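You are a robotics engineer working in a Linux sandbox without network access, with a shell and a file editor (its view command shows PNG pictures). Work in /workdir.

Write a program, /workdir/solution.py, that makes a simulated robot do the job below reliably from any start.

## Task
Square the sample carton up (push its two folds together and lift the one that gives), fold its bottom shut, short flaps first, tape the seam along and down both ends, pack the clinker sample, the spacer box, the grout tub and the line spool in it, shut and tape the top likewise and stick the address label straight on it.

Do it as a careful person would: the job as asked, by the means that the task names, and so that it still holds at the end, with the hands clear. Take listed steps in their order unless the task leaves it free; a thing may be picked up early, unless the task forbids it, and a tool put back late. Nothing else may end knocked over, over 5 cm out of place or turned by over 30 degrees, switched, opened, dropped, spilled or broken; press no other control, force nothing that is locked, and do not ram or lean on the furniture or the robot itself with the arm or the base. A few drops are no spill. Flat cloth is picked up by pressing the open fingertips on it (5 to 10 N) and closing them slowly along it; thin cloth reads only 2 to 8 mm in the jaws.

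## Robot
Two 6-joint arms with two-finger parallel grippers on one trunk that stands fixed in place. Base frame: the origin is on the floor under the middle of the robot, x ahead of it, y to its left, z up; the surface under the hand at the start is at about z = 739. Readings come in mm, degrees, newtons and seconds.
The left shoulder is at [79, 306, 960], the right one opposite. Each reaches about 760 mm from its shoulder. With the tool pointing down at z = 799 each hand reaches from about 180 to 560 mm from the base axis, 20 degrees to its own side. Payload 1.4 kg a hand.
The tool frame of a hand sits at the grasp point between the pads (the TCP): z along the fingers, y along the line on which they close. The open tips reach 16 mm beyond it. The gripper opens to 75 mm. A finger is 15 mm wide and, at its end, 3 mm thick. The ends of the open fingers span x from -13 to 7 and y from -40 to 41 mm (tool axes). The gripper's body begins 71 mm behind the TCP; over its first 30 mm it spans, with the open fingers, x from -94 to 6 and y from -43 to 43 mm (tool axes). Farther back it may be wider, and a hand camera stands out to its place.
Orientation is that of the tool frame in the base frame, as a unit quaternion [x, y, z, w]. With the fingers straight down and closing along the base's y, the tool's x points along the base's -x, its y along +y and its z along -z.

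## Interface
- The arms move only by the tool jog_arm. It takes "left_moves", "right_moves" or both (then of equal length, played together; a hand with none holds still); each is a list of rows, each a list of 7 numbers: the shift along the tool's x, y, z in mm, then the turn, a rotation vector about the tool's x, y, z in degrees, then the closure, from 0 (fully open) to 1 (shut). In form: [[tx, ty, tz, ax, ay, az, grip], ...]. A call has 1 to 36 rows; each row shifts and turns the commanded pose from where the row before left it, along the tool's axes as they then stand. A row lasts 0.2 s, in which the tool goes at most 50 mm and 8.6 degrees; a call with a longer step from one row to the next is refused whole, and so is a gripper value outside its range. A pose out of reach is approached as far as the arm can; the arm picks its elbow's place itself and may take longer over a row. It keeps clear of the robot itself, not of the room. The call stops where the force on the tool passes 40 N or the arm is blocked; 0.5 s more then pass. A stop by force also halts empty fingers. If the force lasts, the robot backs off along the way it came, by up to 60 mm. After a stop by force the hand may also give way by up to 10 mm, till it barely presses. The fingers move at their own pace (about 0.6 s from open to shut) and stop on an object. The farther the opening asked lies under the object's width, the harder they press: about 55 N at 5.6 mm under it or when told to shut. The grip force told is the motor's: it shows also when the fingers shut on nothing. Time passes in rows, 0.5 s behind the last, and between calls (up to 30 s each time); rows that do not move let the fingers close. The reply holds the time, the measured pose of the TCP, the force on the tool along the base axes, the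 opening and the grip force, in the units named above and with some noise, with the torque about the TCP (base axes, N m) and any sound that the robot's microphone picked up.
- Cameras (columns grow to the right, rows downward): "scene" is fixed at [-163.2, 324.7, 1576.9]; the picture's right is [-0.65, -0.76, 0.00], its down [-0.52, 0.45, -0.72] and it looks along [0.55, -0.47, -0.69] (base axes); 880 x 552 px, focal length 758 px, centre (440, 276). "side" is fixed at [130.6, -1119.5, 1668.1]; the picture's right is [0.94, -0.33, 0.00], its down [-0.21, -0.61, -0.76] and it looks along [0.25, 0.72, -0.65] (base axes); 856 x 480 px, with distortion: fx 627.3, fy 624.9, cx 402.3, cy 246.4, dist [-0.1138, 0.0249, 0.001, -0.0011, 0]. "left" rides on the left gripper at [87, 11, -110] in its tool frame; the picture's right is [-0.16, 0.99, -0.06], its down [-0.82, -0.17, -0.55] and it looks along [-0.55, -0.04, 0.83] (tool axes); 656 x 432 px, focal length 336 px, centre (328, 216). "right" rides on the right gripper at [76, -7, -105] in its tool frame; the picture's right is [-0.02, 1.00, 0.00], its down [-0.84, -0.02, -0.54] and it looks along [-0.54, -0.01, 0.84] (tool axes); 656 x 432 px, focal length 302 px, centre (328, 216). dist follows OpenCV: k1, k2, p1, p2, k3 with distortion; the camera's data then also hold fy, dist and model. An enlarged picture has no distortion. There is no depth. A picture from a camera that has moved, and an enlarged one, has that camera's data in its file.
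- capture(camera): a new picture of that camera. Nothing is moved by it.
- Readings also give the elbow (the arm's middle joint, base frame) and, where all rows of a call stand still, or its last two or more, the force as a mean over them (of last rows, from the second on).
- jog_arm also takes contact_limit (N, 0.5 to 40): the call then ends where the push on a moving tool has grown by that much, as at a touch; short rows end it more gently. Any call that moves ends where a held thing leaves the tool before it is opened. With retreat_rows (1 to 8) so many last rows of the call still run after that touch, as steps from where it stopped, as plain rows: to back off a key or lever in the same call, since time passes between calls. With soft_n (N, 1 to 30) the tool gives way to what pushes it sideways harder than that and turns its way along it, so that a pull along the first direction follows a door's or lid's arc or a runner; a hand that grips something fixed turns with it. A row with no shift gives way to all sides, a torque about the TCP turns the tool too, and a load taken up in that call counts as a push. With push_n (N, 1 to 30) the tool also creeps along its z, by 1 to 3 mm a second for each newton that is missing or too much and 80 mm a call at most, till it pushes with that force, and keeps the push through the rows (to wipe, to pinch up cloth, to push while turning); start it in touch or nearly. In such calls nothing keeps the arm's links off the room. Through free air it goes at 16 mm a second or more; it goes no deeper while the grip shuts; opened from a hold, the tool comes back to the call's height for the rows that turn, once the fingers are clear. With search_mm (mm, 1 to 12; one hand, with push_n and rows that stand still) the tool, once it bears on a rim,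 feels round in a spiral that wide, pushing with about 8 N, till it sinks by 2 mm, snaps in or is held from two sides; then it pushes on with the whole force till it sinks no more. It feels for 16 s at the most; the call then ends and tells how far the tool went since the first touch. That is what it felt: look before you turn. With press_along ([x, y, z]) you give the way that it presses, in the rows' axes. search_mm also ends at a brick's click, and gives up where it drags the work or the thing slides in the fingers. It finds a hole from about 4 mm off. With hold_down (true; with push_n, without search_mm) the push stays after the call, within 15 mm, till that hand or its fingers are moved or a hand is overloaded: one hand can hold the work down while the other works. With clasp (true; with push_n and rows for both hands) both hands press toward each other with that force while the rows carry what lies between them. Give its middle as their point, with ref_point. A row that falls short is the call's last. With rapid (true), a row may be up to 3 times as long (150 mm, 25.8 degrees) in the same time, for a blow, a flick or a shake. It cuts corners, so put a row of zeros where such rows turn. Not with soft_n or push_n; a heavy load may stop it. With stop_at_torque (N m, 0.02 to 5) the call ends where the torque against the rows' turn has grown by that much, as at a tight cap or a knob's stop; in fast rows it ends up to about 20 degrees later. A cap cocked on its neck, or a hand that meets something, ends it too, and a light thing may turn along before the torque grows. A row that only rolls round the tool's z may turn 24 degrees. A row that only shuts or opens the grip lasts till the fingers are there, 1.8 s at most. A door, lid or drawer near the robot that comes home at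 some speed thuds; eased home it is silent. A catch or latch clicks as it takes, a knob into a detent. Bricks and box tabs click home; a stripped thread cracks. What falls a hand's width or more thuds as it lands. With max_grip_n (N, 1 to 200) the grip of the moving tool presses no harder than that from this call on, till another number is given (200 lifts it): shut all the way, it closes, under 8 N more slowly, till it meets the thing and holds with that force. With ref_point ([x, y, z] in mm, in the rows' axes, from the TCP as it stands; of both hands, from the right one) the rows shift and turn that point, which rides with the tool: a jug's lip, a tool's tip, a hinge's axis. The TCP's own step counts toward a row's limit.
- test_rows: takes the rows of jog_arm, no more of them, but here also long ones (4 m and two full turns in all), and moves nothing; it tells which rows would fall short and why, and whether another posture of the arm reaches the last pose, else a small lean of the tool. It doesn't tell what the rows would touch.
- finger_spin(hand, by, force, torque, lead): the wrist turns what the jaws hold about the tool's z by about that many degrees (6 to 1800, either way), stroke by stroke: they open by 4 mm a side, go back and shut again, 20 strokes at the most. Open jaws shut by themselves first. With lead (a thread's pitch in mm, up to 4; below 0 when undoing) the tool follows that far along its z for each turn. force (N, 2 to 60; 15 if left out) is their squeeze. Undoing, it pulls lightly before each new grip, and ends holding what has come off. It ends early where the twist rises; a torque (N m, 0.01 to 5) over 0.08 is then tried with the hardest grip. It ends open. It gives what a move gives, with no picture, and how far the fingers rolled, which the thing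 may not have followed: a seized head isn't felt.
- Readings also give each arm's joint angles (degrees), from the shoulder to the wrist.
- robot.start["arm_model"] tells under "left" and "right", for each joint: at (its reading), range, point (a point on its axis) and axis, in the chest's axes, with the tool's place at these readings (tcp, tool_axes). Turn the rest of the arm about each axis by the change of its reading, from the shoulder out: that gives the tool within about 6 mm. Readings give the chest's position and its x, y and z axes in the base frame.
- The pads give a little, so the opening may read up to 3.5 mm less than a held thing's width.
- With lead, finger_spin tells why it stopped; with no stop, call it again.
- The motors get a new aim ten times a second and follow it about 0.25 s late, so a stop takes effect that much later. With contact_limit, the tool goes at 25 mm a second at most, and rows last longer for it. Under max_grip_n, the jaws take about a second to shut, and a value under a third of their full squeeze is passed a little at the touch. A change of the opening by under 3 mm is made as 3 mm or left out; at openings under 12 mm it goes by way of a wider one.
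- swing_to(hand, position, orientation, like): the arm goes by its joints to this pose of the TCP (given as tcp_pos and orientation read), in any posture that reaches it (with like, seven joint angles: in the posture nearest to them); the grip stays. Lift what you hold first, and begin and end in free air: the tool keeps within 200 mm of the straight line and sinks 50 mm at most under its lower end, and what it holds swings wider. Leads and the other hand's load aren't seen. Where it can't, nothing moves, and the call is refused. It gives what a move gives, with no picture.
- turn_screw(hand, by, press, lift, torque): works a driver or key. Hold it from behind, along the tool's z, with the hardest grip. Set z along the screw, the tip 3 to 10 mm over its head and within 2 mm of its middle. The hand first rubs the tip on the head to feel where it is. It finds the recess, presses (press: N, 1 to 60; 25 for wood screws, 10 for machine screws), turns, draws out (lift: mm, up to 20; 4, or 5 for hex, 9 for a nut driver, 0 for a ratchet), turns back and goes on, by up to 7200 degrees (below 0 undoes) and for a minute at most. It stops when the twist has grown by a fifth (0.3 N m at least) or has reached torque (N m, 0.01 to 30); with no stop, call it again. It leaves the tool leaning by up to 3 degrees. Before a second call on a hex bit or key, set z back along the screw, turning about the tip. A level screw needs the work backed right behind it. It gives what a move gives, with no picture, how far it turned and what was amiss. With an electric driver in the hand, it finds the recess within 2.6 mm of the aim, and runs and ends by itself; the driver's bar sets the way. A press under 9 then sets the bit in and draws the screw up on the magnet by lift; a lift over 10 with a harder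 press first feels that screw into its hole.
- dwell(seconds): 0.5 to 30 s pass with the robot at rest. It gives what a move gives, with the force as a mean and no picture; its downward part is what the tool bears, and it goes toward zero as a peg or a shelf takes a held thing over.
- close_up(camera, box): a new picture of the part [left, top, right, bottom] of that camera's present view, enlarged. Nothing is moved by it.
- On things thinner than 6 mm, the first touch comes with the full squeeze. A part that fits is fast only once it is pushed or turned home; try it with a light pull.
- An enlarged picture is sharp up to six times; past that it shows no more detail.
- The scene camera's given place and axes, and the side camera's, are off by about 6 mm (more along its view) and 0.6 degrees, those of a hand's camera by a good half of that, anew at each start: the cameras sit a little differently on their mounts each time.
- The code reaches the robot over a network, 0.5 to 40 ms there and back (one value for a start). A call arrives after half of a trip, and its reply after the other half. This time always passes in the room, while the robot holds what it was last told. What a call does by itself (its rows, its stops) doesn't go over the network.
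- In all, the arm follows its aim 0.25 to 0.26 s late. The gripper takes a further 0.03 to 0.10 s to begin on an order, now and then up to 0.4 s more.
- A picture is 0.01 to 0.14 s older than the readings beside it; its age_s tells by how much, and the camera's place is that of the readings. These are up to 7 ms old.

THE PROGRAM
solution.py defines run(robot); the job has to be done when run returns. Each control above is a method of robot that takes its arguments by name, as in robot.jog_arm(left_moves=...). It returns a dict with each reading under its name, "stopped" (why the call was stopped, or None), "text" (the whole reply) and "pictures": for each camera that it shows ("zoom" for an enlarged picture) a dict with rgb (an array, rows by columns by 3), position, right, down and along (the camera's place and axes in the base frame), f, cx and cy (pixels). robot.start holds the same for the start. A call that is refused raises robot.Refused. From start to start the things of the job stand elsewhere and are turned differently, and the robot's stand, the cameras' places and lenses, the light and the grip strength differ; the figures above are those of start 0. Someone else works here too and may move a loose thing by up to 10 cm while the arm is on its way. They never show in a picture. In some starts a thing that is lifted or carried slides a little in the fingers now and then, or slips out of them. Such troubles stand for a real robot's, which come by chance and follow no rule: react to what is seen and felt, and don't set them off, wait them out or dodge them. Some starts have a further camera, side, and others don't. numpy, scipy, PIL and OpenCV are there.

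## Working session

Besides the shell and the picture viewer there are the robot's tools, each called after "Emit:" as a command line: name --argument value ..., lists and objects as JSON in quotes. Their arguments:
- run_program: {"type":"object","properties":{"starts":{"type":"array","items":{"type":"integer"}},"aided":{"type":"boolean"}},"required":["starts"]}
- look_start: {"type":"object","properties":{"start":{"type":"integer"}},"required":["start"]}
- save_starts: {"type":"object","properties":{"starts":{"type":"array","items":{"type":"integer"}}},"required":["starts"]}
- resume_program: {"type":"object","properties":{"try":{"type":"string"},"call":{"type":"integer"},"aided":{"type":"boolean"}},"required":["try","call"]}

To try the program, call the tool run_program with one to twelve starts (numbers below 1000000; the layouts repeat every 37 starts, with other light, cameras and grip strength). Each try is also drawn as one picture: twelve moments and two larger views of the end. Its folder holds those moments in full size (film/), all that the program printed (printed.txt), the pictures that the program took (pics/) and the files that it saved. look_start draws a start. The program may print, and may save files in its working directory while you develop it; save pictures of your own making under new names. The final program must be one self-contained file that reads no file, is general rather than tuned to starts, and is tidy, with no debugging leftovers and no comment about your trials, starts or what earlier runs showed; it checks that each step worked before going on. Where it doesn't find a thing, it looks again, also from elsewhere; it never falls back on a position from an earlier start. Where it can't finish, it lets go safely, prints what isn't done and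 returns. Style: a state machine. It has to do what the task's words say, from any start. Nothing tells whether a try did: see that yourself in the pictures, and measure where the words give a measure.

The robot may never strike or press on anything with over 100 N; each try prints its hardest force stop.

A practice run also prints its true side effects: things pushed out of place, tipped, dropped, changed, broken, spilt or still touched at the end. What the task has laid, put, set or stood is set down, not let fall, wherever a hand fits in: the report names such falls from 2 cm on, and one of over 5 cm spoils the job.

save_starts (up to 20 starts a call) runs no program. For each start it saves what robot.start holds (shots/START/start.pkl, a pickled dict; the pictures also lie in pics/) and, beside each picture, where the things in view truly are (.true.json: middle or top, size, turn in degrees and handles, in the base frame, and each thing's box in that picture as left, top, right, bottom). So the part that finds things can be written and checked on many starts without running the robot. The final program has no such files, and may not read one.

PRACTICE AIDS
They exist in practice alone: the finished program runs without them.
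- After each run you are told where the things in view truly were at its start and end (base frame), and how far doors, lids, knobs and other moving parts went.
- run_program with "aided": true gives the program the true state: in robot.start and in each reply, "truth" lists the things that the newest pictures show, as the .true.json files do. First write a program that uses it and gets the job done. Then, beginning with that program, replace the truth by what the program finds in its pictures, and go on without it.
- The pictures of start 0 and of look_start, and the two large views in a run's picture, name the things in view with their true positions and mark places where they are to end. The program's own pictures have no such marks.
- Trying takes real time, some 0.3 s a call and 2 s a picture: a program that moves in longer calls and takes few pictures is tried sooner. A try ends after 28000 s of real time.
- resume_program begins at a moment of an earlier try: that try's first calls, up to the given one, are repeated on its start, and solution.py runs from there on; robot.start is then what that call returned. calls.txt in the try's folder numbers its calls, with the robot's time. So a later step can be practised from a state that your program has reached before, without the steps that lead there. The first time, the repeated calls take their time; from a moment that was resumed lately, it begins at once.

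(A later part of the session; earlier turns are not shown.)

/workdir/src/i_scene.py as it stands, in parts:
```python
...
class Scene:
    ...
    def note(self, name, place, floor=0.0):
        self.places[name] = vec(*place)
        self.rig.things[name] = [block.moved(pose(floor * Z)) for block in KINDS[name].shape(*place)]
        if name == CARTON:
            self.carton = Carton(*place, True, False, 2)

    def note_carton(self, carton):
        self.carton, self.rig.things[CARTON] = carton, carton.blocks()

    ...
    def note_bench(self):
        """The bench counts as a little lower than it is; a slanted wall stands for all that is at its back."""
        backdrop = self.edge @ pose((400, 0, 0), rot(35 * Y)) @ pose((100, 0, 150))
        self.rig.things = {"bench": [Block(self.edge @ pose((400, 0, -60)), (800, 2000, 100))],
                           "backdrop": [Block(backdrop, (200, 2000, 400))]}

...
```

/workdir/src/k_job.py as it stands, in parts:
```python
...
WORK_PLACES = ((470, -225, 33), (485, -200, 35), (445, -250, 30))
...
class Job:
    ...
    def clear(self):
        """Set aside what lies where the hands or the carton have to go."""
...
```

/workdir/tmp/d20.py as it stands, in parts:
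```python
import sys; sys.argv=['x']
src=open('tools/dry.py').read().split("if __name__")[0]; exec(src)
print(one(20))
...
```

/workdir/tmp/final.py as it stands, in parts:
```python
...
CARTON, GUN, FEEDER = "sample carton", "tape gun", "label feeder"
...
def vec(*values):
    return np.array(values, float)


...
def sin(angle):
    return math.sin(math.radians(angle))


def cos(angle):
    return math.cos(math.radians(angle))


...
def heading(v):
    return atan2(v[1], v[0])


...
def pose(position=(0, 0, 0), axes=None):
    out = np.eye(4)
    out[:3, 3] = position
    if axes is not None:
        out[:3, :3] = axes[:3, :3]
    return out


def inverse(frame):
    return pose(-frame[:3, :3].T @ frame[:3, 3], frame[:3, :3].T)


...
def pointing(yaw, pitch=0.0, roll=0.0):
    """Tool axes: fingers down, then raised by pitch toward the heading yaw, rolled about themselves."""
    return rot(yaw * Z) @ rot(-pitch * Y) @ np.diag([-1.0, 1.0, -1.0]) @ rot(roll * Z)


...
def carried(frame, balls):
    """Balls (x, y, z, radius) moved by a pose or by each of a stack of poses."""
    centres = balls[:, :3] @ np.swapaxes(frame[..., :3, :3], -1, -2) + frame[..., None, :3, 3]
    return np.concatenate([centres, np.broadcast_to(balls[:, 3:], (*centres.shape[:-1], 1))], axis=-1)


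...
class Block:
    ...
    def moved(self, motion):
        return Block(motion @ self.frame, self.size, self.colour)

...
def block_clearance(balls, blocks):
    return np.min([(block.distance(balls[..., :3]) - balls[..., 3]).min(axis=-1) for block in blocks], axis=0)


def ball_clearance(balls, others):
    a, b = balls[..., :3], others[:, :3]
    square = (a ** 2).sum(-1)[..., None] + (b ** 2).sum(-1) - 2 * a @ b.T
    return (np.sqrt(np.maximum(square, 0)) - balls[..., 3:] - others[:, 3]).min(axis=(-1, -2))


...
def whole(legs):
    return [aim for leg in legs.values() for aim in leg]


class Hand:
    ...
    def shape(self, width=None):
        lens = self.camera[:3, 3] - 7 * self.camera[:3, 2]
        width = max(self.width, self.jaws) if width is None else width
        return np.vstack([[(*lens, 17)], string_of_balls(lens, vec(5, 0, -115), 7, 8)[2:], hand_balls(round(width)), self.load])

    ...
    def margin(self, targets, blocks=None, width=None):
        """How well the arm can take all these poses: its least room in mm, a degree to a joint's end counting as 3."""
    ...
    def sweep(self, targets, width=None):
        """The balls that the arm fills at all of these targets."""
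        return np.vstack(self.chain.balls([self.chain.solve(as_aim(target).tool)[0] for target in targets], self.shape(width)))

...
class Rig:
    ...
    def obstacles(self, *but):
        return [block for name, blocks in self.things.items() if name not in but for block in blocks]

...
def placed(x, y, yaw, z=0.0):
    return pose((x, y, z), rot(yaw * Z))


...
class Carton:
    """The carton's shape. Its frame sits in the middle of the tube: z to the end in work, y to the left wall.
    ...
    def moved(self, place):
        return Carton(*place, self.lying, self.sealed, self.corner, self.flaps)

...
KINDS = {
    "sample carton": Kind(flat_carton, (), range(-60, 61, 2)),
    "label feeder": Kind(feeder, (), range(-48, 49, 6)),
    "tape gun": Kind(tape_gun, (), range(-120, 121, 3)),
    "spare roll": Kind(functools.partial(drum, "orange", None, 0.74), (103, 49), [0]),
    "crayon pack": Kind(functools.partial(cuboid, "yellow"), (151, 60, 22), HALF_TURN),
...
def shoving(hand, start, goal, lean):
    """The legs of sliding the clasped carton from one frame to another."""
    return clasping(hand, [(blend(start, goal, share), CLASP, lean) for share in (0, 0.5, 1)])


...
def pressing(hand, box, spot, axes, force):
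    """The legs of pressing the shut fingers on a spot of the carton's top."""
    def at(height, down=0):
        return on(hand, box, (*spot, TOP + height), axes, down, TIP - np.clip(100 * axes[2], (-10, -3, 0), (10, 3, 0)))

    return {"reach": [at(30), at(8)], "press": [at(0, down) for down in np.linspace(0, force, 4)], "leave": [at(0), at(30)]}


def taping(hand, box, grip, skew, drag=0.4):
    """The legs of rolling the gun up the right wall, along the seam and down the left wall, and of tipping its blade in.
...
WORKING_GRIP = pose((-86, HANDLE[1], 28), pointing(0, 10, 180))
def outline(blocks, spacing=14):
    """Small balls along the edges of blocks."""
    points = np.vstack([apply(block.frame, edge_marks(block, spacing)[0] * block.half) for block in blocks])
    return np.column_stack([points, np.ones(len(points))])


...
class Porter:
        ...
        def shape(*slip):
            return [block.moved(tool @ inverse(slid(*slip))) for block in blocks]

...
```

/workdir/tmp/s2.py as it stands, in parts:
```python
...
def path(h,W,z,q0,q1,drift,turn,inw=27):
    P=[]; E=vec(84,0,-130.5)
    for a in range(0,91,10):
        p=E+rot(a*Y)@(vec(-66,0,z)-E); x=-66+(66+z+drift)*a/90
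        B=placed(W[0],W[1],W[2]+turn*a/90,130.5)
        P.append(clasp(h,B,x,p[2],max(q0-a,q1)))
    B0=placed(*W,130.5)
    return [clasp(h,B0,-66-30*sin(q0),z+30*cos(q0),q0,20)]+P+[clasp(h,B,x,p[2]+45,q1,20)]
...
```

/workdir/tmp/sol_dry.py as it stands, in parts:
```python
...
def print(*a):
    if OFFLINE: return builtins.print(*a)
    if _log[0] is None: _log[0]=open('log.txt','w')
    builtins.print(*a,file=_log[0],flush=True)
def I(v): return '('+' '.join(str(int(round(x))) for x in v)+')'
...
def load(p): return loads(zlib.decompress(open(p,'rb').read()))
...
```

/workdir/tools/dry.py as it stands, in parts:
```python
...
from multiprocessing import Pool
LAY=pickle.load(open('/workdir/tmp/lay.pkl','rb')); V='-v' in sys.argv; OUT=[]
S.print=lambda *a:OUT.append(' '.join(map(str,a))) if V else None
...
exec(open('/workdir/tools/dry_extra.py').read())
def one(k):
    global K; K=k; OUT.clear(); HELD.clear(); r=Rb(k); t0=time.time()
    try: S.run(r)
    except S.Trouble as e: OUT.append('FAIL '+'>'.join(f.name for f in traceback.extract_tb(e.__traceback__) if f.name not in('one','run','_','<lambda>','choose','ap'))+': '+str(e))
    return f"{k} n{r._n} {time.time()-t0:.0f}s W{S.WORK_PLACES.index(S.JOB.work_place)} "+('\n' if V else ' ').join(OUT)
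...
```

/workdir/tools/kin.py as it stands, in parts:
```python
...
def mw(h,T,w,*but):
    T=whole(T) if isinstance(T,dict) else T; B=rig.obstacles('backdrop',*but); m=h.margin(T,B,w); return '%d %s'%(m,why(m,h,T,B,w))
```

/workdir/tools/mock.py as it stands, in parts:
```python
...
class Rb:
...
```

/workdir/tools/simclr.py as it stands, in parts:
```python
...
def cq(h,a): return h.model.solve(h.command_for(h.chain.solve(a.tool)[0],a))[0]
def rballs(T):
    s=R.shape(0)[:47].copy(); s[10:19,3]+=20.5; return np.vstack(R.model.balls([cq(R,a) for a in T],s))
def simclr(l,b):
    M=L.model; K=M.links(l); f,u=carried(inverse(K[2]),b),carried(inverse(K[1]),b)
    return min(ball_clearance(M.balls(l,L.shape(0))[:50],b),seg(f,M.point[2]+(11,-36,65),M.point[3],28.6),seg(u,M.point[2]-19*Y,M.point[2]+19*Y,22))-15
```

View /workdir/tmp/m.jpg

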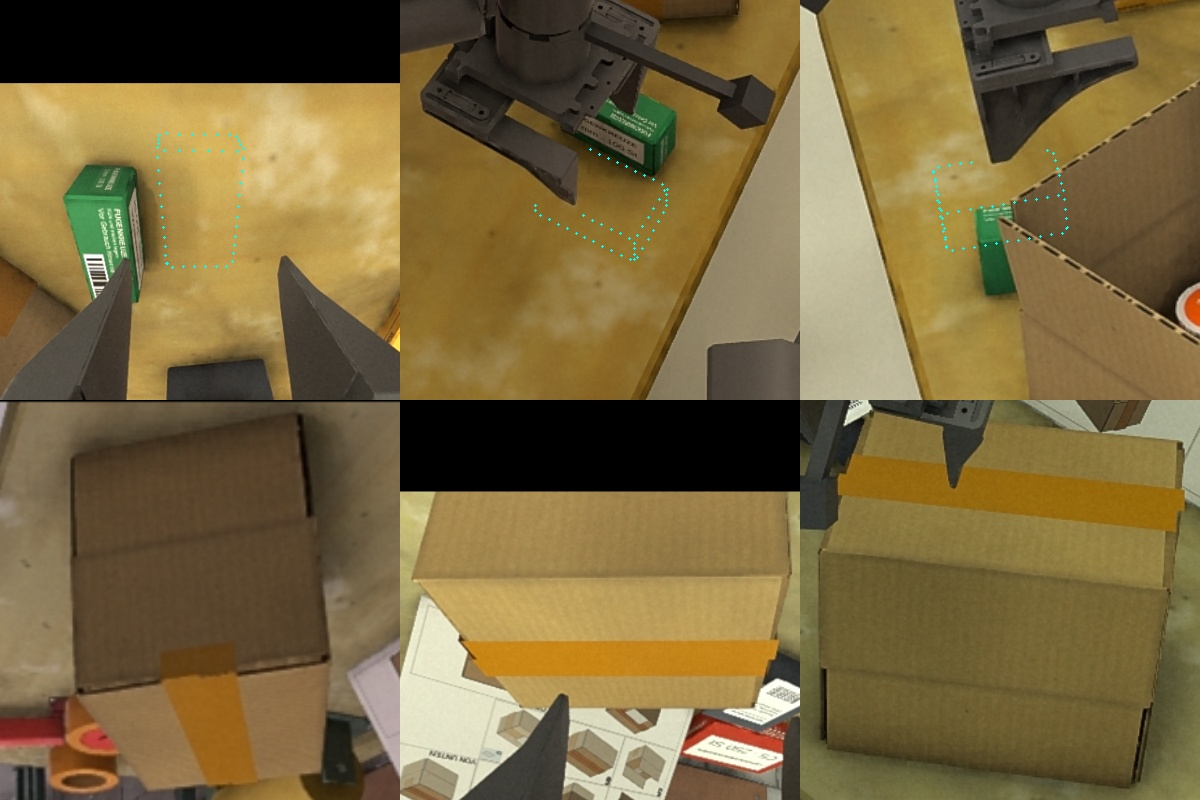

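```bash
cd /workdir && cat > tmp/te.py <<'EOF'
import glob,re,sys,os
for d in sorted(glob.glob(sys.argv[1])):
    if not os.path.exists(d+'/trace.txt'): continue
    T=[l.split('|')[0] for l in open(d+'/trace.txt')]; L=open(d+'/log.txt').read().splitlines()
    tr=[(int(l.split()[0]),list(map(int,re.search(r'\((.*?)\)',l)[1].split()))) for l in L if ' track ' in l]
    out=[]
    for i,l in enumerate(T):
        if 'tape_end' in l and 'tape_end' not in T[i-1]:
            hold=[x for x in T[i-5:i] if '<tape L' in x][-1]; n=int(l.split()[0])
            E=[re.search(r'e\((.*?)\)',x)[1].split()[1] for x in T[i:i+8] if 'tape_end' in x]
            a=[p for k,p in tr if k<n][-1]; b=([p for k,p in tr if k>n] or [a])[0]
            out.append('%s ey %s d%s'%(re.search(r'L\(.*?\)e\(.*?\)',hold)[0],','.join(E),[y-x for x,y in zip(a,b)]))
    print(d[5:].replace('_start','/'),' | '.join(out))
EOF
python3 tmp/te.py 'runs/09[456]_*'; grep -n "def pressing" -A12 src/h_poses.py; grep -n "^def on" -A8 src/h_poses.py; grep -n "^TIP" src/*.py
```

```text
094/13 L(70 84 51)e(0 3 -9) ey 3,-3,-4,-2 d[0, 0, 0] | L(70 86 48)e(0 5 -12) ey 3,-5,-6,-6,-4 d[-1, -4, 0]
094/15 L(69 83 48)e(-1 2 -12) ey 3,-3,-4,-4,-3 d[-1, 1, -1] | L(68 84 48)e(-2 2 -11) ey 4,-3,-3,-3,-3 d[-2, 2, -1] | L(68 85 46)e(-2 3 -14) ey 2,-3,-3,-3 d[-4, 1, 0]
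094/22 
094/23 L(77 94 49)e(1 2 -11) ey 3,-1,-3,-4,-1,1,0 d[3, 1, 0] | L(69 86 45)e(-1 4 -15) ey 1,-4,-4,-5,-4 d[-1, -1, 1]
094/24 L(69 83 50)e(-1 2 -9) ey 3,-3,-4,-3 d[1, -1, -1] | L(69 85 47)e(-1 4 -13) ey 3,-3,-3,-3 d[-3, -2, 1]
094/25 L(71 82 50)e(1 1 -10) ey 3,-4,-4,-5,-3 d[1, 1, 0] | L(70 85 46)e(0 4 -13) ey 4,-4,-6,-6 d[-3, -6, 0]
094/29 L(76 92 49)e(0 1 -11) ey 3,-2,-2,-2 d[-1, 0, 0] | L(67 85 46)e(-3 3 -14) ey 3,-4,-5,-5,-4 d[-1, 1, 0]
094/30 L(70 83 50)e(0 2 -10) ey 2,-3,-5,-4,-3 d[-1, -3, -1] | L(70 86 46)e(0 5 -13) ey 2,-2,-1,-2 d[2, 4, 0]
094/32 L(68 85 50)e(-2 3 -10) ey 2,-3,-4,-3,-3 d[0, 0, 0] | L(68 86 48)e(-2 4 -12) ey 4,-5,-7,-6 d[-2, -4, 1]
094/33 
094/35 L(70 84 50)e(0 2 -10) ey 2,-5,-4,-4 d[0, 0, 0] | L(67 85 47)e(-3 4 -12) ey 2,-6,-7,-6,-6 d[-2, -5, 0]
094/36 L(69 84 49)e(-1 2 -11) ey 3,-2,-3,-4,-3,-1,-2,-2 d[0, -1, 0] | L(69 86 46)e(-1 4 -14) ey 2,-3,-3,-4,-3 d[0, -1, 0]
095/185 L(69 83 48)e(-1 1 -12) ey 3,-3,-4,-4,-2 d[0, 0, 0] | L(69 85 46)e(-1 3 -14) ey 4,-5,-5,-5,-4 d[0, -1, 0]
095/186 L(70 83 50)e(0 1 -10) ey 3,-4,-4,-3,-4 d[1, 1, 0] | L(71 85 48)e(1 3 -12) ey 3,-1,-2,-2 d[-2, 3, 0]
095/188 L(70 84 51)e(0 2 -9) ey 3,-3,-3,-3,-2 d[1, 0, 0] | L(66 86 47)e(-4 5 -13) ey 1,-4,-5,-5 d[0, -2, -1]
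095/189 L(69 84 50)e(-1 2 -10) ey 3,-5,-5,-5,-5,-2,-3 d[0, -1, 0] | L(68 85 48)e(-2 4 -12) ey 2,-5,-5,-5,-5 d[0, -2, 0]
095/190 L(77 94 50)e(1 2 -9) ey 3,-5,-5,-4,-4 d[1, 0, 0] | L(68 86 47)e(-2 5 -13) ey 3,-4,-5,-4 d[-3, -3, 0]
095/191 
095/193 L(75 92 51)e(-1 1 -9) ey 3,-6,-7,-7,-6,-4,-6 d[0, -1, 0] | L(67 86 47)e(-3 4 -12) ey 2,-4,-5,-4 d[1, 1, 1]
095/194 L(69 84 49)e(-1 2 -11) ey 3,-4,-3,-3 d[1, 0, 1] | L(68 87 45)e(-2 5 -14) ey 1,-2,-3,-3 d[-1, 0, 0]
095/195 L(75 93 50)e(-1 2 -10) ey 2,-4,-5,-5,-4 d[2, -3, 0] | L(68 86 46)e(-2 5 -14) ey 3,-7,-7,-7,-7,-6 d[-1, -5, -1]
095/207 L(75 93 49)e(-1 1 -11) ey 4,-2,-3,-3 d[-1, 0, 1] | L(71 96 11)e(0 13 -47) ey 6,-21,-23,-20,-21,-20,-20,-19 d[15, -28, -1] | L(70 99 10)e(-1 16 -48) ey 9,-20,-21,-19,-20,-18,-18,-18 d[15, -26, -1] | L(65 85 46)e(-5 4 -13) ey 2,-4,-4,-4 d[0, -2, -1]
095/216 L(69 84 49)e(-1 2 -11) ey 3,-4,-4,-3,-3 d[1, 0, -1] | L(70 86 48)e(0 4 -12) ey 1,-4,-5,-5 d[0, 0, 0]
095/218 L(70 84 51)e(0 2 -9) ey 4,-2,-2,-2 d[0, 0, -1] | L(68 86 48)e(-2 4 -12) ey 2,6,-6,-4,5,9,9,9 d[2, 1, 1]
096/224 L(68 83 50)e(-2 1 -10) ey 1,-4,-3,-4,-3 d[1, 0, 0] | L(68 86 46)e(-2 4 -14) ey 3,-1,-1 d[1, 3, 1]
096/229 L(76 93 51)e(0 2 -9) ey 3,-15,-17,-16,-15 d[32, 0, 14]
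096/233 L(71 83 49)e(1 1 -11) ey 3,-3,-4,-4,-3 d[-1, -2, 0] | L(71 85 46)e(0 4 -14) ey 4,-3,-4,-4,-4 d[0, -1, -1]
096/234 L(77 94 51)e(1 2 -9) ey 4,-3,-4,-3 d[1, 1, 0] | L(69 84 48)e(-1 2 -12) ey 1,-4,-4,-5 d[-2, -2, 0]
096/236 L(70 83 51)e(0 1 -9) ey 3,-5,-7,-6,-6 d[1, -3, 0]
096/237 L(68 85 48)e(-2 3 -12) ey 3,-4,-3,-4,-3 d[1, 2, 0] | L(68 86 45)e(-2 4 -15) ey 2,-4,-5,-5,-5,-3 d[-2, -1, 0]
096/238 L(70 85 50)e(0 3 -10) ey 2,-5,-4,-4 d[-2, -3, -1] | L(67 86 47)e(-3 4 -13) ey 4,-4,-6,-5,-5,-3 d[1, 0, -1]
096/239 L(69 83 49)e(-1 2 -11) ey 3,-3,-4,-4,-3,-1,-3 d[0, -1, 0] | L(68 87 46)e(-2 5 -14) ey 3,-4,-4,-4 d[-1, -1, 0]
096/240 L(72 83 50)e(2 1 -10) ey 4,-3,-3,-3 d[0, 0, 0] | L(70 85 47)e(0 3 -13) ey 3,-3,-3,-3 d[-3, -1, 0]
096/241 L(76 92 50)e(0 1 -10) ey 2,-4,-5,-5,-5,-3,-5 d[0, 0, 0] | L(69 85 46)e(-1 4 -14) ey 3,-6,-6,-5,-5 d[-1, -2, 0]
096/242 
096/243 L(69 83 51)e(-1 1 -9) ey 2,-3,-4,-4 d[1, 2, 0] | L(68 85 48)e(-2 4 -12) ey 2,-4,-4,-4 d[0, 0, -1]
167:def pressing(hand, box, spot, axes, force):
168-    """The legs of pressing the shut fingers on a spot of the carton's top."""
169-    def at(height, down=0):
170-        return on(hand, box, (*spot, TOP + height), axes, down, TIP - np.clip(100 * axes[2], (-10, -3, 0), (10, 3, 0)))
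171-
172-    return {"reach": [at(30), at(8)], "press": [at(0, down) for down in np.linspace(0, force, 4)], "leave": [at(0), at(30)]}
173-
174-
175-def taping(hand, box, grip, skew, drag=0.4):
176-    """The legs of rolling the gun up the right wall, along the seam and down the left wall, and of tipping its blade in.
177-
178-    The gun may be held a little askew, which keeps the arms apart if the carton is turned.
179-    """
18:def on(hand, frame, point, axes, down=0.0, spot=TIP):
19-    """The same with the point and the axes given in a frame, pressing downward."""
20-    return touching(hand, apply(frame, point), frame[:3, :3] @ axes, -down * Z, spot)
21-
22-
23:def on_flap(box, across, y, aside, roll, droop=0, out=0):
24-    """The tool's pose on the back flap while that is in line with its wall."""
25-    return box @ pose(80 * across + vec(2, y, 110 + out), rot(droop * Y) @ pointing(-90, aside, roll))
26-
27-
28-def raising(lying, upright, y, aside, roll, droop, lean):
29-    """The way of a hand that takes a lying carton by its upper flap, rolls it upright and leaves it.
30-
31-    The fingers start drooping against the flap and end leaning outward; the flap bends to suit.
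src/h_poses.py:5:TIP = vec(-3, 0, 16)
```

```bash
cd /workdir && cat tools/kin.py | head -30; cat tools/simclr.py | head -30; grep -n "hold\|simclr" tools/wmap.py
```

```text
import sys; sys.path[:0]=['/workdir/tools','/workdir']
from mock import *
from solution import *
OUT=[]; exec(open('/workdir/tools/dry_extra.py').read().split('def choose')[0])
r=Rb(2); job=Job(r); rig=job.rig; L,R=rig.hands
for h in rig.hands: h.chain.base=about(h.chain.foot-739*Z,-1*Y)@pose(-BENCH_HEIGHT*Z)
job.scene.edge=placed(250,-200,0); job.scene.note_bench()
def mw(h,T,w,*but):
    T=whole(T) if isinstance(T,dict) else T; B=rig.obstacles('backdrop',*but); m=h.margin(T,B,w); return '%d %s'%(m,why(m,h,T,B,w))
def seg(b,p,q,r):
    t=np.clip((b[:,:3]-p)@(q-p)/((q-p)@(q-p)),0,1); return (np.linalg.norm(b[:,:3]-p-t[:,None]*(q-p),axis=1)-b[:,3]-r).min()
def cq(h,a): return h.model.solve(h.command_for(h.chain.solve(a.tool)[0],a))[0]
def rballs(T):
    s=R.shape(0)[:47].copy(); s[10:19,3]+=20.5; return np.vstack(R.model.balls([cq(R,a) for a in T],s))
def simclr(l,b):
    M=L.model; K=M.links(l); f,u=carried(inverse(K[2]),b),carried(inverse(K[1]),b)
    return min(ball_clearance(M.balls(l,L.shape(0))[:50],b),seg(f,M.point[2]+(11,-36,65),M.point[3],28.6),seg(u,M.point[2]-19*Y,M.point[2]+19*Y,22))-15
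1:exec(open('tools/kin.py').read()); exec(open('tools/simclr.py').read())
14:        job.porter.hold(GUN,R,WORKING_GRIP); g=taping(R,b,WORKING_GRIP,.4); m['tp']=min(3*R.chain.solve(a.tool)[1] for a in whole(g))
17:            m['hold']=max(min(ball_clearance(L.sweep(l,0),S)-6,simclr(cq(L,l[-1]),C)+4) for l in (pressing(L,b,(70,98),pointing(y,p,r),16)['press'] for y in (-122,-115,-129) for p in (75,68) for r in (-70,-50)))-8
```

```bash
cd /workdir && cat > tmp/k.py <<'EOF'
exec(open('tools/kin.py').read()); exec(open('tools/simclr.py').read())
spots=((56,80),(50,88),(50,98),(64,70),(60,80),(64,88),(70,70),(70,98))
print(' '*22,*['%9s'%str(s).replace(' ','') for s in spots])
for W,e in zip(WORK_PLACES,(250,330,190)):
  job.scene.edge=placed(e,-200,0); job.scene.note_bench()
  for sealed in (0,1):
   for dy in (-2,0,2):
    c=Carton(W[0],W[1],W[2]+dy,False,sealed,90,(90,)*4); job.scene.note_carton(c); b=c.frame
    job.porter.hold(GUN,R,WORKING_GRIP); R.width=R.jaws=21; g=taping(R,b,WORKING_GRIP,np.clip(-0.7*dy,-2,4)); T=[a for k in list(g)[4:] for a in g[k]]
    SW=R.sweep(T); C=rballs(T); B=rig.obstacles('backdrop',CARTON); out=[]
    for s in spots:
        o=[]
        for p,y,r in itertools.product((68,75),(-122,-129),(-70,-50)):
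            l=pressing(L,b,s,pointing(y,p,r),16); m=L.margin(whole(l),B,0)
            if m>-3: o.append((min(m,ball_clearance(L.sweep(l['press'],0),SW)-12),simclr(cq(L,l['press'][-1]),C)))
        o=max(o,key=lambda t:min(t[0],t[1]+2),default=(-99,-99)); out.append('%5d/%3d'%o)
    print(W,sealed,'%2d'%dy,*out)
EOF
python3 tmp/k.py
```

```text
                         (56,80)   (50,88)   (50,98)   (64,70)   (60,80)   (64,88)   (70,70)   (70,98)Traceback (most recent call last):
  File "/workdir/tmp/k.py", line 9, in <module>
    job.porter.hold(GUN,R,WORKING_GRIP); R.width=R.jaws=21; g=taping(R,b,WORKING_GRIP,np.clip(-0.7*dy,-2,4)); T=[a for k in list(g)[4:] for a in g[k]]
    ~~~~~~~~~~~~~~~^^^^^^^^^^^^^^^^^^^^
  File "/workdir/solution.py", line 1622, in hold
    how = handling(name, self.scene.places[name])
                         ~~~~~~~~~~~~~~~~~^^^^^^
KeyError: 'tape gun'
```

```bash
cd /workdir && sed -i '2i job.scene.places[GUN]=vec(0,0,0)' tmp/k.py && python3 tmp/k.py
```

```text
                         (56,80)   (50,88)   (50,98)   (64,70)   (60,80)   (64,88)   (70,70)   (70,98)
(470, -225, 33) 0 -2     8/ 24     9/ 26     9/ 31     7/ 24     9/ 29    14/ 30     8/ 27    21/ 41
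(470, -225, 33) 0  0    13/ 33    10/ 33     8/ 37    12/ 30    15/ 34    20/ 39    15/ 33    26/ 46
(470, -225, 33) 0  2    17/ 36    10/ 39     8/ 42    16/ 36    20/ 38    23/ 45    20/ 40    28/ 51
(470, -225, 33) 1 -2    19/ 33    10/ 34     9/ 38    22/ 31    23/ 34    24/ 40    28/ 33    28/ 48
(470, -225, 33) 1  0    19/ 38    10/ 38     8/ 43    23/ 37    22/ 40    24/ 46    29/ 40    28/ 53
(470, -225, 33) 1  2    19/ 42    10/ 42     8/ 46    23/ 43    22/ 45    24/ 50    29/ 46    28/ 58
(485, -200, 35) 0 -2     9/ 22     9/ 24     9/ 29     7/ 23     9/ 24    15/ 29     8/ 25    21/ 36
(485, -200, 35) 0  0    13/ 31    10/ 31     8/ 35    12/ 24    15/ 33    19/ 38    15/ 31    25/ 42
(485, -200, 35) 0  2    17/ 34    10/ 37     8/ 41    17/ 29    20/ 36    23/ 43    19/ 32    28/ 50
(485, -200, 35) 1 -2    19/ 31    11/ 32     9/ 37    23/ 30    23/ 33    24/ 39    28/ 32    28/ 47
(485, -200, 35) 1  0    19/ 36    10/ 36     8/ 41    23/ 36    22/ 38    24/ 44    29/ 39    28/ 52
(485, -200, 35) 1  2    19/ 41    10/ 40     8/ 44    23/ 41    22/ 43    24/ 48    29/ 44    28/ 56
(445, -250, 30) 0 -2     7/ 28     8/ 28     9/ 31     6/ 25     8/ 29    14/ 34     7/ 27    21/ 41
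(445, -250, 30) 0  0    13/ 33    10/ 33     8/ 37    11/ 30    14/ 35    19/ 40    14/ 33    25/ 47
(445, -250, 30) 0  2    17/ 37    10/ 39     8/ 43    15/ 36    19/ 38    23/ 45    19/ 41    28/ 51
(445, -250, 30) 1 -2    19/ 33    11/ 34     9/ 39    22/ 30    22/ 34    24/ 40    28/ 34    28/ 48
(445, -250, 30) 1  0    19/ 38    10/ 39     8/ 43    23/ 37    22/ 40    24/ 46    28/ 39    28/ 54
(445, -250, 30) 1  2    19/ 43    10/ 43     8/ 47    23/ 43    22/ 45    24/ 51    29/ 46    28/ 58
```

```bash
cd /workdir && grep -n "def clasping" -A48 src/h_poses.py || grep -n -B30 -A12 "def shoving" src/h_poses.py
```

```text
42:def clasping(hand, stages):
43-    """The legs of clasping the carton by its end walls and leading it through stages (frame, point of touch, lean).
44-
45-    The open hand sits astride a front corner, its outer finger pressing on the end wall.
46-    """
47-    def at(box, point, lean, force=0, out=0, back=0):
48-        axes = rot(-lean * Y) @ pointing(-90 * hand.way, 27, -90 * hand.way)
49-        point = apply(box, point + hand.way * (END + out) * Y + back * rot(-lean * Y)[:, 2])
50-        return touching(hand, point, box[:3, :3] @ axes, force * (0.1 * Z - hand.way * box[:3, 1]),
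51-                        TIP + 37.5 * hand.way * np.sign(axes[1, 1]) * Y)
52-
53-    first, last = stages[0], stages[-1]
54-    return {"reach": [at(*first, 0, 25, 30), at(*first, 0, 12)], "clasp": [at(*first), at(*first, 6)],
55-            "lead": [at(*stage, 6) for stage in stages[1:]], "leave": [at(*last), at(*last, 0, 15), at(*last, 0, 25, 45)]}
56-
57-
58-def tipping(hand, box, pull, first, last):
59-    """The legs of pulling the carton's far edge near and rolling it over that edge; the hand's lean goes from first to last."""
60-    def point(angle):
61-        slide = np.interp(angle, (0, 40, 70, 90), (0, pull, pull, 210))
62-        return apply(about((84, 0, -130.5), angle * Y), CLASP) + (-slide, 0.6 * min(angle, 40), 0)
63-
64-    return clasping(hand, [(box, point(angle), max(first - angle, last)) for angle in range(0, 91, 10)])
65-
66-
67-def shoving(hand, start, goal, lean):
68-    """The legs of sliding the clasped carton from one frame to another."""
69-    return clasping(hand, [(blend(start, goal, share), CLASP, lean) for share in (0, 0.5, 1)])
70-
71-
72-def pinching(hand, box, way, angle, y, aside, up=0, force=(0, 0, 0)):
73-    """The aim at which a hand, leaning aside, has a long flap (way: 1 back, -1 front) from above."""
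74-    flap = box @ pose((80 * way, 0, 50.5), rot(-angle * way * Y))
75-    return touching(hand, apply(flap, (2 * way, y, 54 + up)), flap[:3, :3] @ pointing(-90, aside), force)
76-
77-
78-def towing(hand, start, goal, drag, *grip):
79-    """The legs of drawing the carton by a long flap from one frame to another."""
80-    def at(box, *more):
81-        return pinching(hand, box, *grip, *more)
82-
83-    way = (at(goal).tool - at(start).tool)[:3, 3]
84-    return {"reach": [at(start, 46), at(start)],
85-            "draw": [*(at(blend(start, goal, share), 0, drag * way / max(norm(way), 8)) for share in (0.5, 1)), at(goal)],
86-            "leave": [at(goal, 46)]}
87-
88-
89-def spreading(hand, carton, y, aside):
90-    """The legs of bending a long flap outward: the back one for the left hand, the front one for the right."""
```

```bash
cd /workdir && grep -n "^CLASP" src/*.py; cat > tmp/k.py <<'EOF'
exec(open('tools/kin.py').read())
job.scene.edge=placed(290,-200,0); job.scene.note_bench(); job.scene.note(GUN,(537,-558,30)); job.scene.note(FEEDER,(592,49,7))
g=Carton(445,-250,30,False,False,90,(90,)*4)
for P in ((481,-249,43),(445,-250,30),(470,-225,45),(500,-200,48),(445,-250,18),(420,-280,30),(500,-270,30)):
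  c=g.moved(P); job.scene.note_carton(c); print(P)
  for h in (L,R): print('  ',[mw(h,shoving(h,c.frame,g.frame,l),75,CARTON) for l in (20,35,50,65,80,90)])
EOF
python3 tmp/k.py
```

```text
src/h_poses.py:7:CLASP = vec(-66, 0, 34)
(481, -249, 43)
   ['-124 l#2/9:far', '-143 l#2/9:far', '-162 l#2/9:far', '-184 l#0/9:far', '-220 l#0/9:far', '-255 l#2/9:far']
   ['-146 r#0/9:far', '-127 r#0/9:j3', '-115 r#0/9:j3', '-117 r#0/9:j3', '-137 r#0/9:j3', '-160 r#0/9:j5']
(445, -250, 30)
   ['45 l#8/9:cam-trunk', '13 l#8/9:cam-trunk', '-5 l#8/9:cam-trunk', '-10 l#8/9:cam-trunk', '-62 l#8/9:wrist-trunk', '-100 l#8/9:j4']
   ['-105 r#8/9:j3', '8 r#8/9:j3', '25 r#8/9:j3', '19 r#8/9:j3', '-118 r#8/9:j5', '-158 r#8/9:j5']
(470, -225, 45)
   ['-112 l#2/9:far', '-128 l#2/9:far', '-151 l#0/9:far', '-177 l#0/9:far', '-215 l#0/9:far', '-241 l#2/9:far']
   ['-135 r#0/9:far', '-119 r#0/9:j3', '-110 r#0/9:j3', '-113 r#0/9:j3', '-133 r#0/9:j3', '-160 r#0/9:j5']
(500, -200, 48)
   ['-109 l#2/9:far', '-126 l#2/9:far', '-149 l#0/9:far', '-174 l#0/9:far', '-212 l#0/9:far', '-239 l#2/9:far']
   ['-165 r#0/9:far', '-134 r#0/9:far', '-121 r#0/9:j3', '-118 r#0/9:j3', '-139 r#0/9:j3', '-167 r#0/9:j3']
(445, -250, 18)
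   ['45 l#8/9:cam-trunk', '13 l#8/9:cam-trunk', '-5 l#8/9:cam-trunk', '-10 l#8/9:cam-trunk', '-62 l#8/9:wrist-trunk', '-100 l#8/9:j4']
   ['-108 r#8/9:j3', '8 r#8/9:j3', '25 r#8/9:j3', '19 r#8/9:j3', '-102 r#8/9:j5', '-152 r#8/9:j5']
(420, -280, 30)
   ['10 l#0/9:cam-trunk', '-100 l#2/9:far', '-100 l#2/9:far', '-117 l#0/9:far', '-125 l#0/9:far', '-144 l#0/9:far']
   ['-106 r#8/9:j3', '4 r#0/9:j3', '13 r#0/9:j3', '-100 r#0/9:j3', '-130 r#0/9:j5', '-159 r#0/9:j5']
(500, -270, 30)
   ['-114 l#2/9:far', '-104 l#2/9:far', '-117 l#2/9:far', '-10 l#8/9:cam-trunk', '-62 l#8/9:wrist-trunk', '-100 l#8/9:j4']
   ['-125 r#0/9:far', '-103 r#0/9:j3', '22 r#0/9:j3', '19 r#8/9:j3', '-108 r#8/9:j5', '-157 r#8/9:j5']
```

```bash
cd /workdir; python3 - <<'EOF'
import re
s=open('tools/dry.py').read()
s=s.replace("def one(k):\n    global K; K=k;","""def from_run(d):
    import glob
    T=S.load(sorted(glob.glob('/workdir/runs/*_start%s/p*.pkl'%d))[0])['things']; P=dict(LAY[int(d)%37])
    for n,B in T.items():
        f=B[0].frame
        if n in S.KINDS and n!=S.CARTON: P[n]=S.vec(*f[:2,3],S.heading(f[:3,0]),*({5:2*B[0].half[1:],6:2*B[0].half}.get(len(P[n]),())))
    f=T['bench'][0].frame@S.pose((-400,0,0)); P['edge']=(*f[:2,3],S.heading(f[:3,0])); return P
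def jittered(k):
    r=S.np.random.default_rng(k); P={n:S.np.array(p,float) for n,p in LAY[k%37].items()}; g=r.uniform(-8,8,2)
    for n,p in P.items(): p[:2]+=g; p[3:]*=r.uniform(.97,1.04)
    if r.random()<.5:
        n=r.choice([*S.LOADS,S.GUN,S.CARTON,S.CARTON])
        for _ in range(50):
            a=r.uniform(0,360); p=P[n].copy(); p[:2]+=r.uniform(30,100)*S.vec(S.cos(a),S.sin(a)); o=S.outline(S.KINDS[n].shape(*p)); x=S.carried(S.inverse(S.placed(*P['edge'])),o)[:,0]
            if 5<x.min() and x.max()<370 and S.block_clearance(o*(1,1,0,1)+(0,0,3,0),[b for m in P if m in S.KINDS and m!=n for b in S.KINDS[m].shape(*P[m])])>6: OUT.append('{%s%s}'%(n[:5],S.I(p[:2]-P[n][:2]))); P[n]=p; break
    return P
def one(k):
    OUT.clear(); global K; K=k
    if k<0: LAY[k]=from_run(-k)
    if k>36: LAY[k]=jittered(k)
    tag=''.join(OUT);""").replace('r=Rb(k)','r=Rb(abs(k)%37)').replace('f"{k} n','f"{k}{tag} n').replace("; V='-v'","; LAY=LAY if isinstance(LAY,dict) else dict(enumerate(LAY)); V='-v'")
open('tools/dry.py','w').write(s)
EOF
python3 -u tools/dry.py -242; cp tmp/k-242.png tmp/m.png;  python3 -c "
import cv2; a=cv2.imread('tmp/m.png'); cv2.imwrite('tmp/m.png',cv2.resize(a,None,fx=2,fy=2))"
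```

```text
-242 n0 5s W1 (-9 20 -16) FAIL clear>park: there is no room to set the clinker sample aside
```

View /workdir/tmp/m.png

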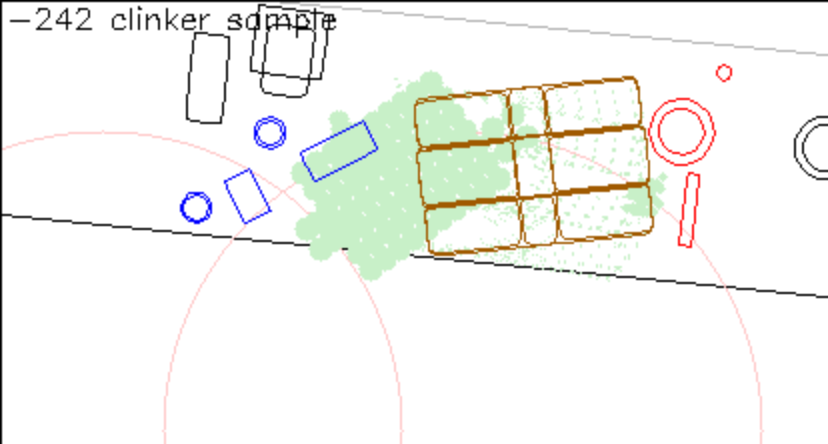

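```bash
cd /workdir && sed -n 1,112p src/f_find.py; cat tools/sv.py | head -30; ls runs/*/survey.pkl tmp/*.pkl
```

```text
# ---------------------------------------------------------------- finding things

COLOURS = {  # hue, its tolerance, least and most saturation, least and most brightness
    "blue": (212, 30, 0.3, 1.2, 0.15, 1.2), "green": (135, 40, 0.3, 1.2, 0.1, 1.2),
    "yellow": (52, 14, 0.55, 1.2, 0.4, 1.2), "orange": (27, 15, 0.45, 1.2, 0.35, 1.2),
    "red": (0, 15, 0.55, 1.2, 0.3, 1.2), "brick": (355, 24, 0.25, 0.75, 0.15, 0.9),
    "white": (0, 999, -0.2, 0.28, 0.55, 1.2), "dark": (0, 999, -0.2, 0.45, -0.2, 0.48),
}


def likeness(rgb, colour):
    """How well pixels match a named colour, from 0 to 1."""
    hue, tolerance, *limits = COLOURS[colour]
    h, s, v = cv2.cvtColor(np.float32(rgb).reshape(-1, 1, 3) / 255, cv2.COLOR_RGB2HSV)[:, 0].T
    inside = np.min([s - limits[0], limits[1] - s, v - limits[2], limits[3] - v], axis=0)
    return (np.exp(-(wrap(h - hue) / tolerance) ** 4 / 2) * np.clip(0.5 + inside / 0.16, 0, 1)).reshape(rgb.shape[:-1])


def contrasts(rgb):
    """Colours in a space where equal steps are about equally telling."""
    mix = np.float32([[0.33, 0.33, 0.33], [1.4, -1.4, 0], [0.45, 0.45, -0.9]])
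    return cv2.transform(cv2.log(np.float32(rgb).reshape(len(rgb), -1, 3) + 30), mix).reshape(rgb.shape)


def edge_marks(block, spacing):
    """Points along a block's edges, in units of its half size, and the edges' directions there."""
    if block.rounding:
        angles = np.linspace(0, 360, max(8, int(8 * block.rounding / spacing)), endpoint=False)
        return np.array([[(cos(a), sin(a), z), (-sin(a), cos(a), 0)] for z in (-1, 1) for a in angles]).swapaxes(0, 1)
    marks = []
    for axis, half in enumerate(block.half):
        count = int(2 * half / spacing)
        marks += [[np.roll(((2 * k + 1) / count - 1, *corner), axis), np.roll(X, axis)]
                  for corner in itertools.product((-1, 1), repeat=2) for k in range(count)]
    return np.reshape(marks, (-1, 2, 3)).swapaxes(0, 1)


def from_above(views, height):
    """The bench at one height as seen from straight above: a grid of points and the views' median colour at each."""
    grid = bench_grid(height, 2)
    layers = np.full((len(views), *grid.shape), 999, np.int16)
    for layer, view in zip(layers, views):
        seen = view.shows(grid) & (view.scale(grid) < 2.4)
        layer[seen] = view.colours(grid)[seen]
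    middle = np.maximum((layers < 999).sum(0) - 1, 0) // 2
    return grid, np.take_along_axis(np.sort(layers, axis=0), middle[None], 0)[0] % 999


def scan(shape, sizes, yaws, views, allowed):
    """The likeliest places (x, y, yaw) of a shape, by the outline and the colours of its top."""
    blocks = shape(0, 0, 0, *sizes)
    tops = [np.abs(block.frame[2, :3]) @ block.half + block.frame[2, 3] for block in blocks]
    blocks = [block for block, top in zip(blocks, tops) if top > max(tops) - 14]
    grid, picture = from_above(views, max(tops) - 2)
    along_x, along_y = np.gradient(cv2.GaussianBlur(contrasts(picture), (0, 0), 0.8), axis=(0, 1))
    edges = ((along_x + 1j * along_y) ** 2).sum(2) / ((along_x ** 2 + along_y ** 2).sum(2) + 0.025 ** 2)
    edges = [cv2.GaussianBlur(np.float32(part), (0, 0), 1.5) for part in (edges.real, edges.imag)]
    outline, directions, patches = [], [], []
    for block in blocks:
        marks, along = edge_marks(block, 3)
        up = marks @ block.frame[2, :3] > 0.95
        outline.append(apply(block.frame, marks[up] * block.half))
        directions.append(along[up] @ block.frame[:2, :3].T @ (1, 1j))
        if block.colour:
            patches.append((apply(block.frame, 0.83 * marks[up] * block.half), likeness(picture, block.colour)))

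    def gathered(field, points, weights, yaw):
        cells = np.rint(points @ rot(yaw * Z)[:2].T / 2).astype(int)
        reach = np.abs(cells).max()
        kernel = np.zeros((2 * reach + 1, 2 * reach + 1), np.float32)
        np.add.at(kernel, tuple((cells + reach).T), weights / len(points))
        return cv2.filter2D(np.float32(field), -1, kernel, borderType=cv2.BORDER_CONSTANT)

    scores = []
    for yaw in yaws:
        across = -(np.concatenate(directions) * complex(cos(yaw), sin(yaw))) ** 2
        score = sum(gathered(part, np.vstack(outline), weights, yaw) for part, weights in zip(edges, (across.real, across.imag)))
        for points, field in patches:
            score *= 0.05 + gathered(field, points, 1.0, yaw)
        scores.append(score)
    best, places = np.max(scores, axis=0) * allowed(grid), []
    least = 0.6 * best.max()
    while len(places) < 3 and best.max() > least:
        cell = np.unravel_index(best.argmax(), best.shape)
        places.append((*grid[cell][:2], yaws[np.argmax([score[cell] for score in scores])]))
        best[np.linalg.norm(grid - grid[cell], axis=2) < 25] = 0
    return places


def in_sight(view, points, blocks):
    seen = view.shows(points)
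    for block in blocks:
        seen &= ~block.hides(points, view.frame[:3, 3])
    return seen


def edge_profiles(view, pixels, along, across, reach):
    """For each pixel, how clearly an edge of its direction shows at each step across it, from 0 to 1."""
    steps = np.arange(-reach - 1, reach + 2, dtype=np.float32)[:, None]
    lines = np.float32(pixels)[:, None] + steps * np.float32(across)[:, None]
    changes = []
    for offset in (-4, -2, 0, 2, 4):
        colours = contrasts(sample(view.rgb, lines + offset * np.float32(along)[:, None]))
        changes.append(colours[:, 2:] - colours[:, :-2])
    strength = np.sqrt((np.mean(changes, axis=0) ** 2).sum(2))
    peaks = (strength == ndimage.maximum_filter1d(strength, 3)) * sample(view.open, lines[:, 1:-1], cv2.INTER_NEAREST)
    doubt = 0.025 ** 2 + 4 * np.median(strength, axis=1, keepdims=True) ** 2 + 3 * np.var(changes, axis=0).sum(2)
    return peaks * strength ** 2 / (strength ** 2 + doubt)


import sys; sys.path[:0]=['/workdir/tools','/workdir']
import solution as S, glob, pickle, os, time, numpy as np
from solution import *
import builtins; P=builtins.print
class Fake:
    def __init__(s,st): s.start=st
def survey(d):
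    D=S.load(d+'/survey.pkl'); rig=Rig(Fake(D['start']))
    for h in rig.hands: h.width=h.jaws=0
    D['rig']=rig; D['z']=D['truth']['spacer box']['foot_top_z'][0]; return D
DIRS=sorted(os.path.dirname(p) for p in glob.glob('/workdir/runs/*/survey.pkl'))
def calibrated(d,redo=False):
    c='/workdir/tmp/cal_'+os.path.basename(d)+'.pkl'
    if os.path.exists(c) and not redo: return S.loads(open(c,'rb').read())
    D=survey(d)
    for v in D['views']: v.frame=shifted(v.told,-739*Z)
    calibrate(D['rig'],D['views'],D['postures']); D['rig'].robot=None; open(c,'wb').write(S.dumps(D)); return D
runs/058_start111/survey.pkl
runs/058_start112/survey.pkl
runs/058_start113/survey.pkl
runs/058_start116/survey.pkl
runs/058_start117/survey.pkl
runs/058_start118/survey.pkl
tmp/ba23.pkl
tmp/ba3.pkl
tmp/ba8.pkl
tmp/cal.pkl
tmp/cal2.pkl
tmp/cal_058_start111.pkl
tmp/cal_058_start112.pkl
tmp/cal_058_start113.pkl
tmp/cal_058_start116.pkl
tmp/cal_058_start117.pkl
tmp/cal_058_start118.pkl
tmp/lay.pkl
tmp/lay0.pkl
tmp/tc.pkl
```

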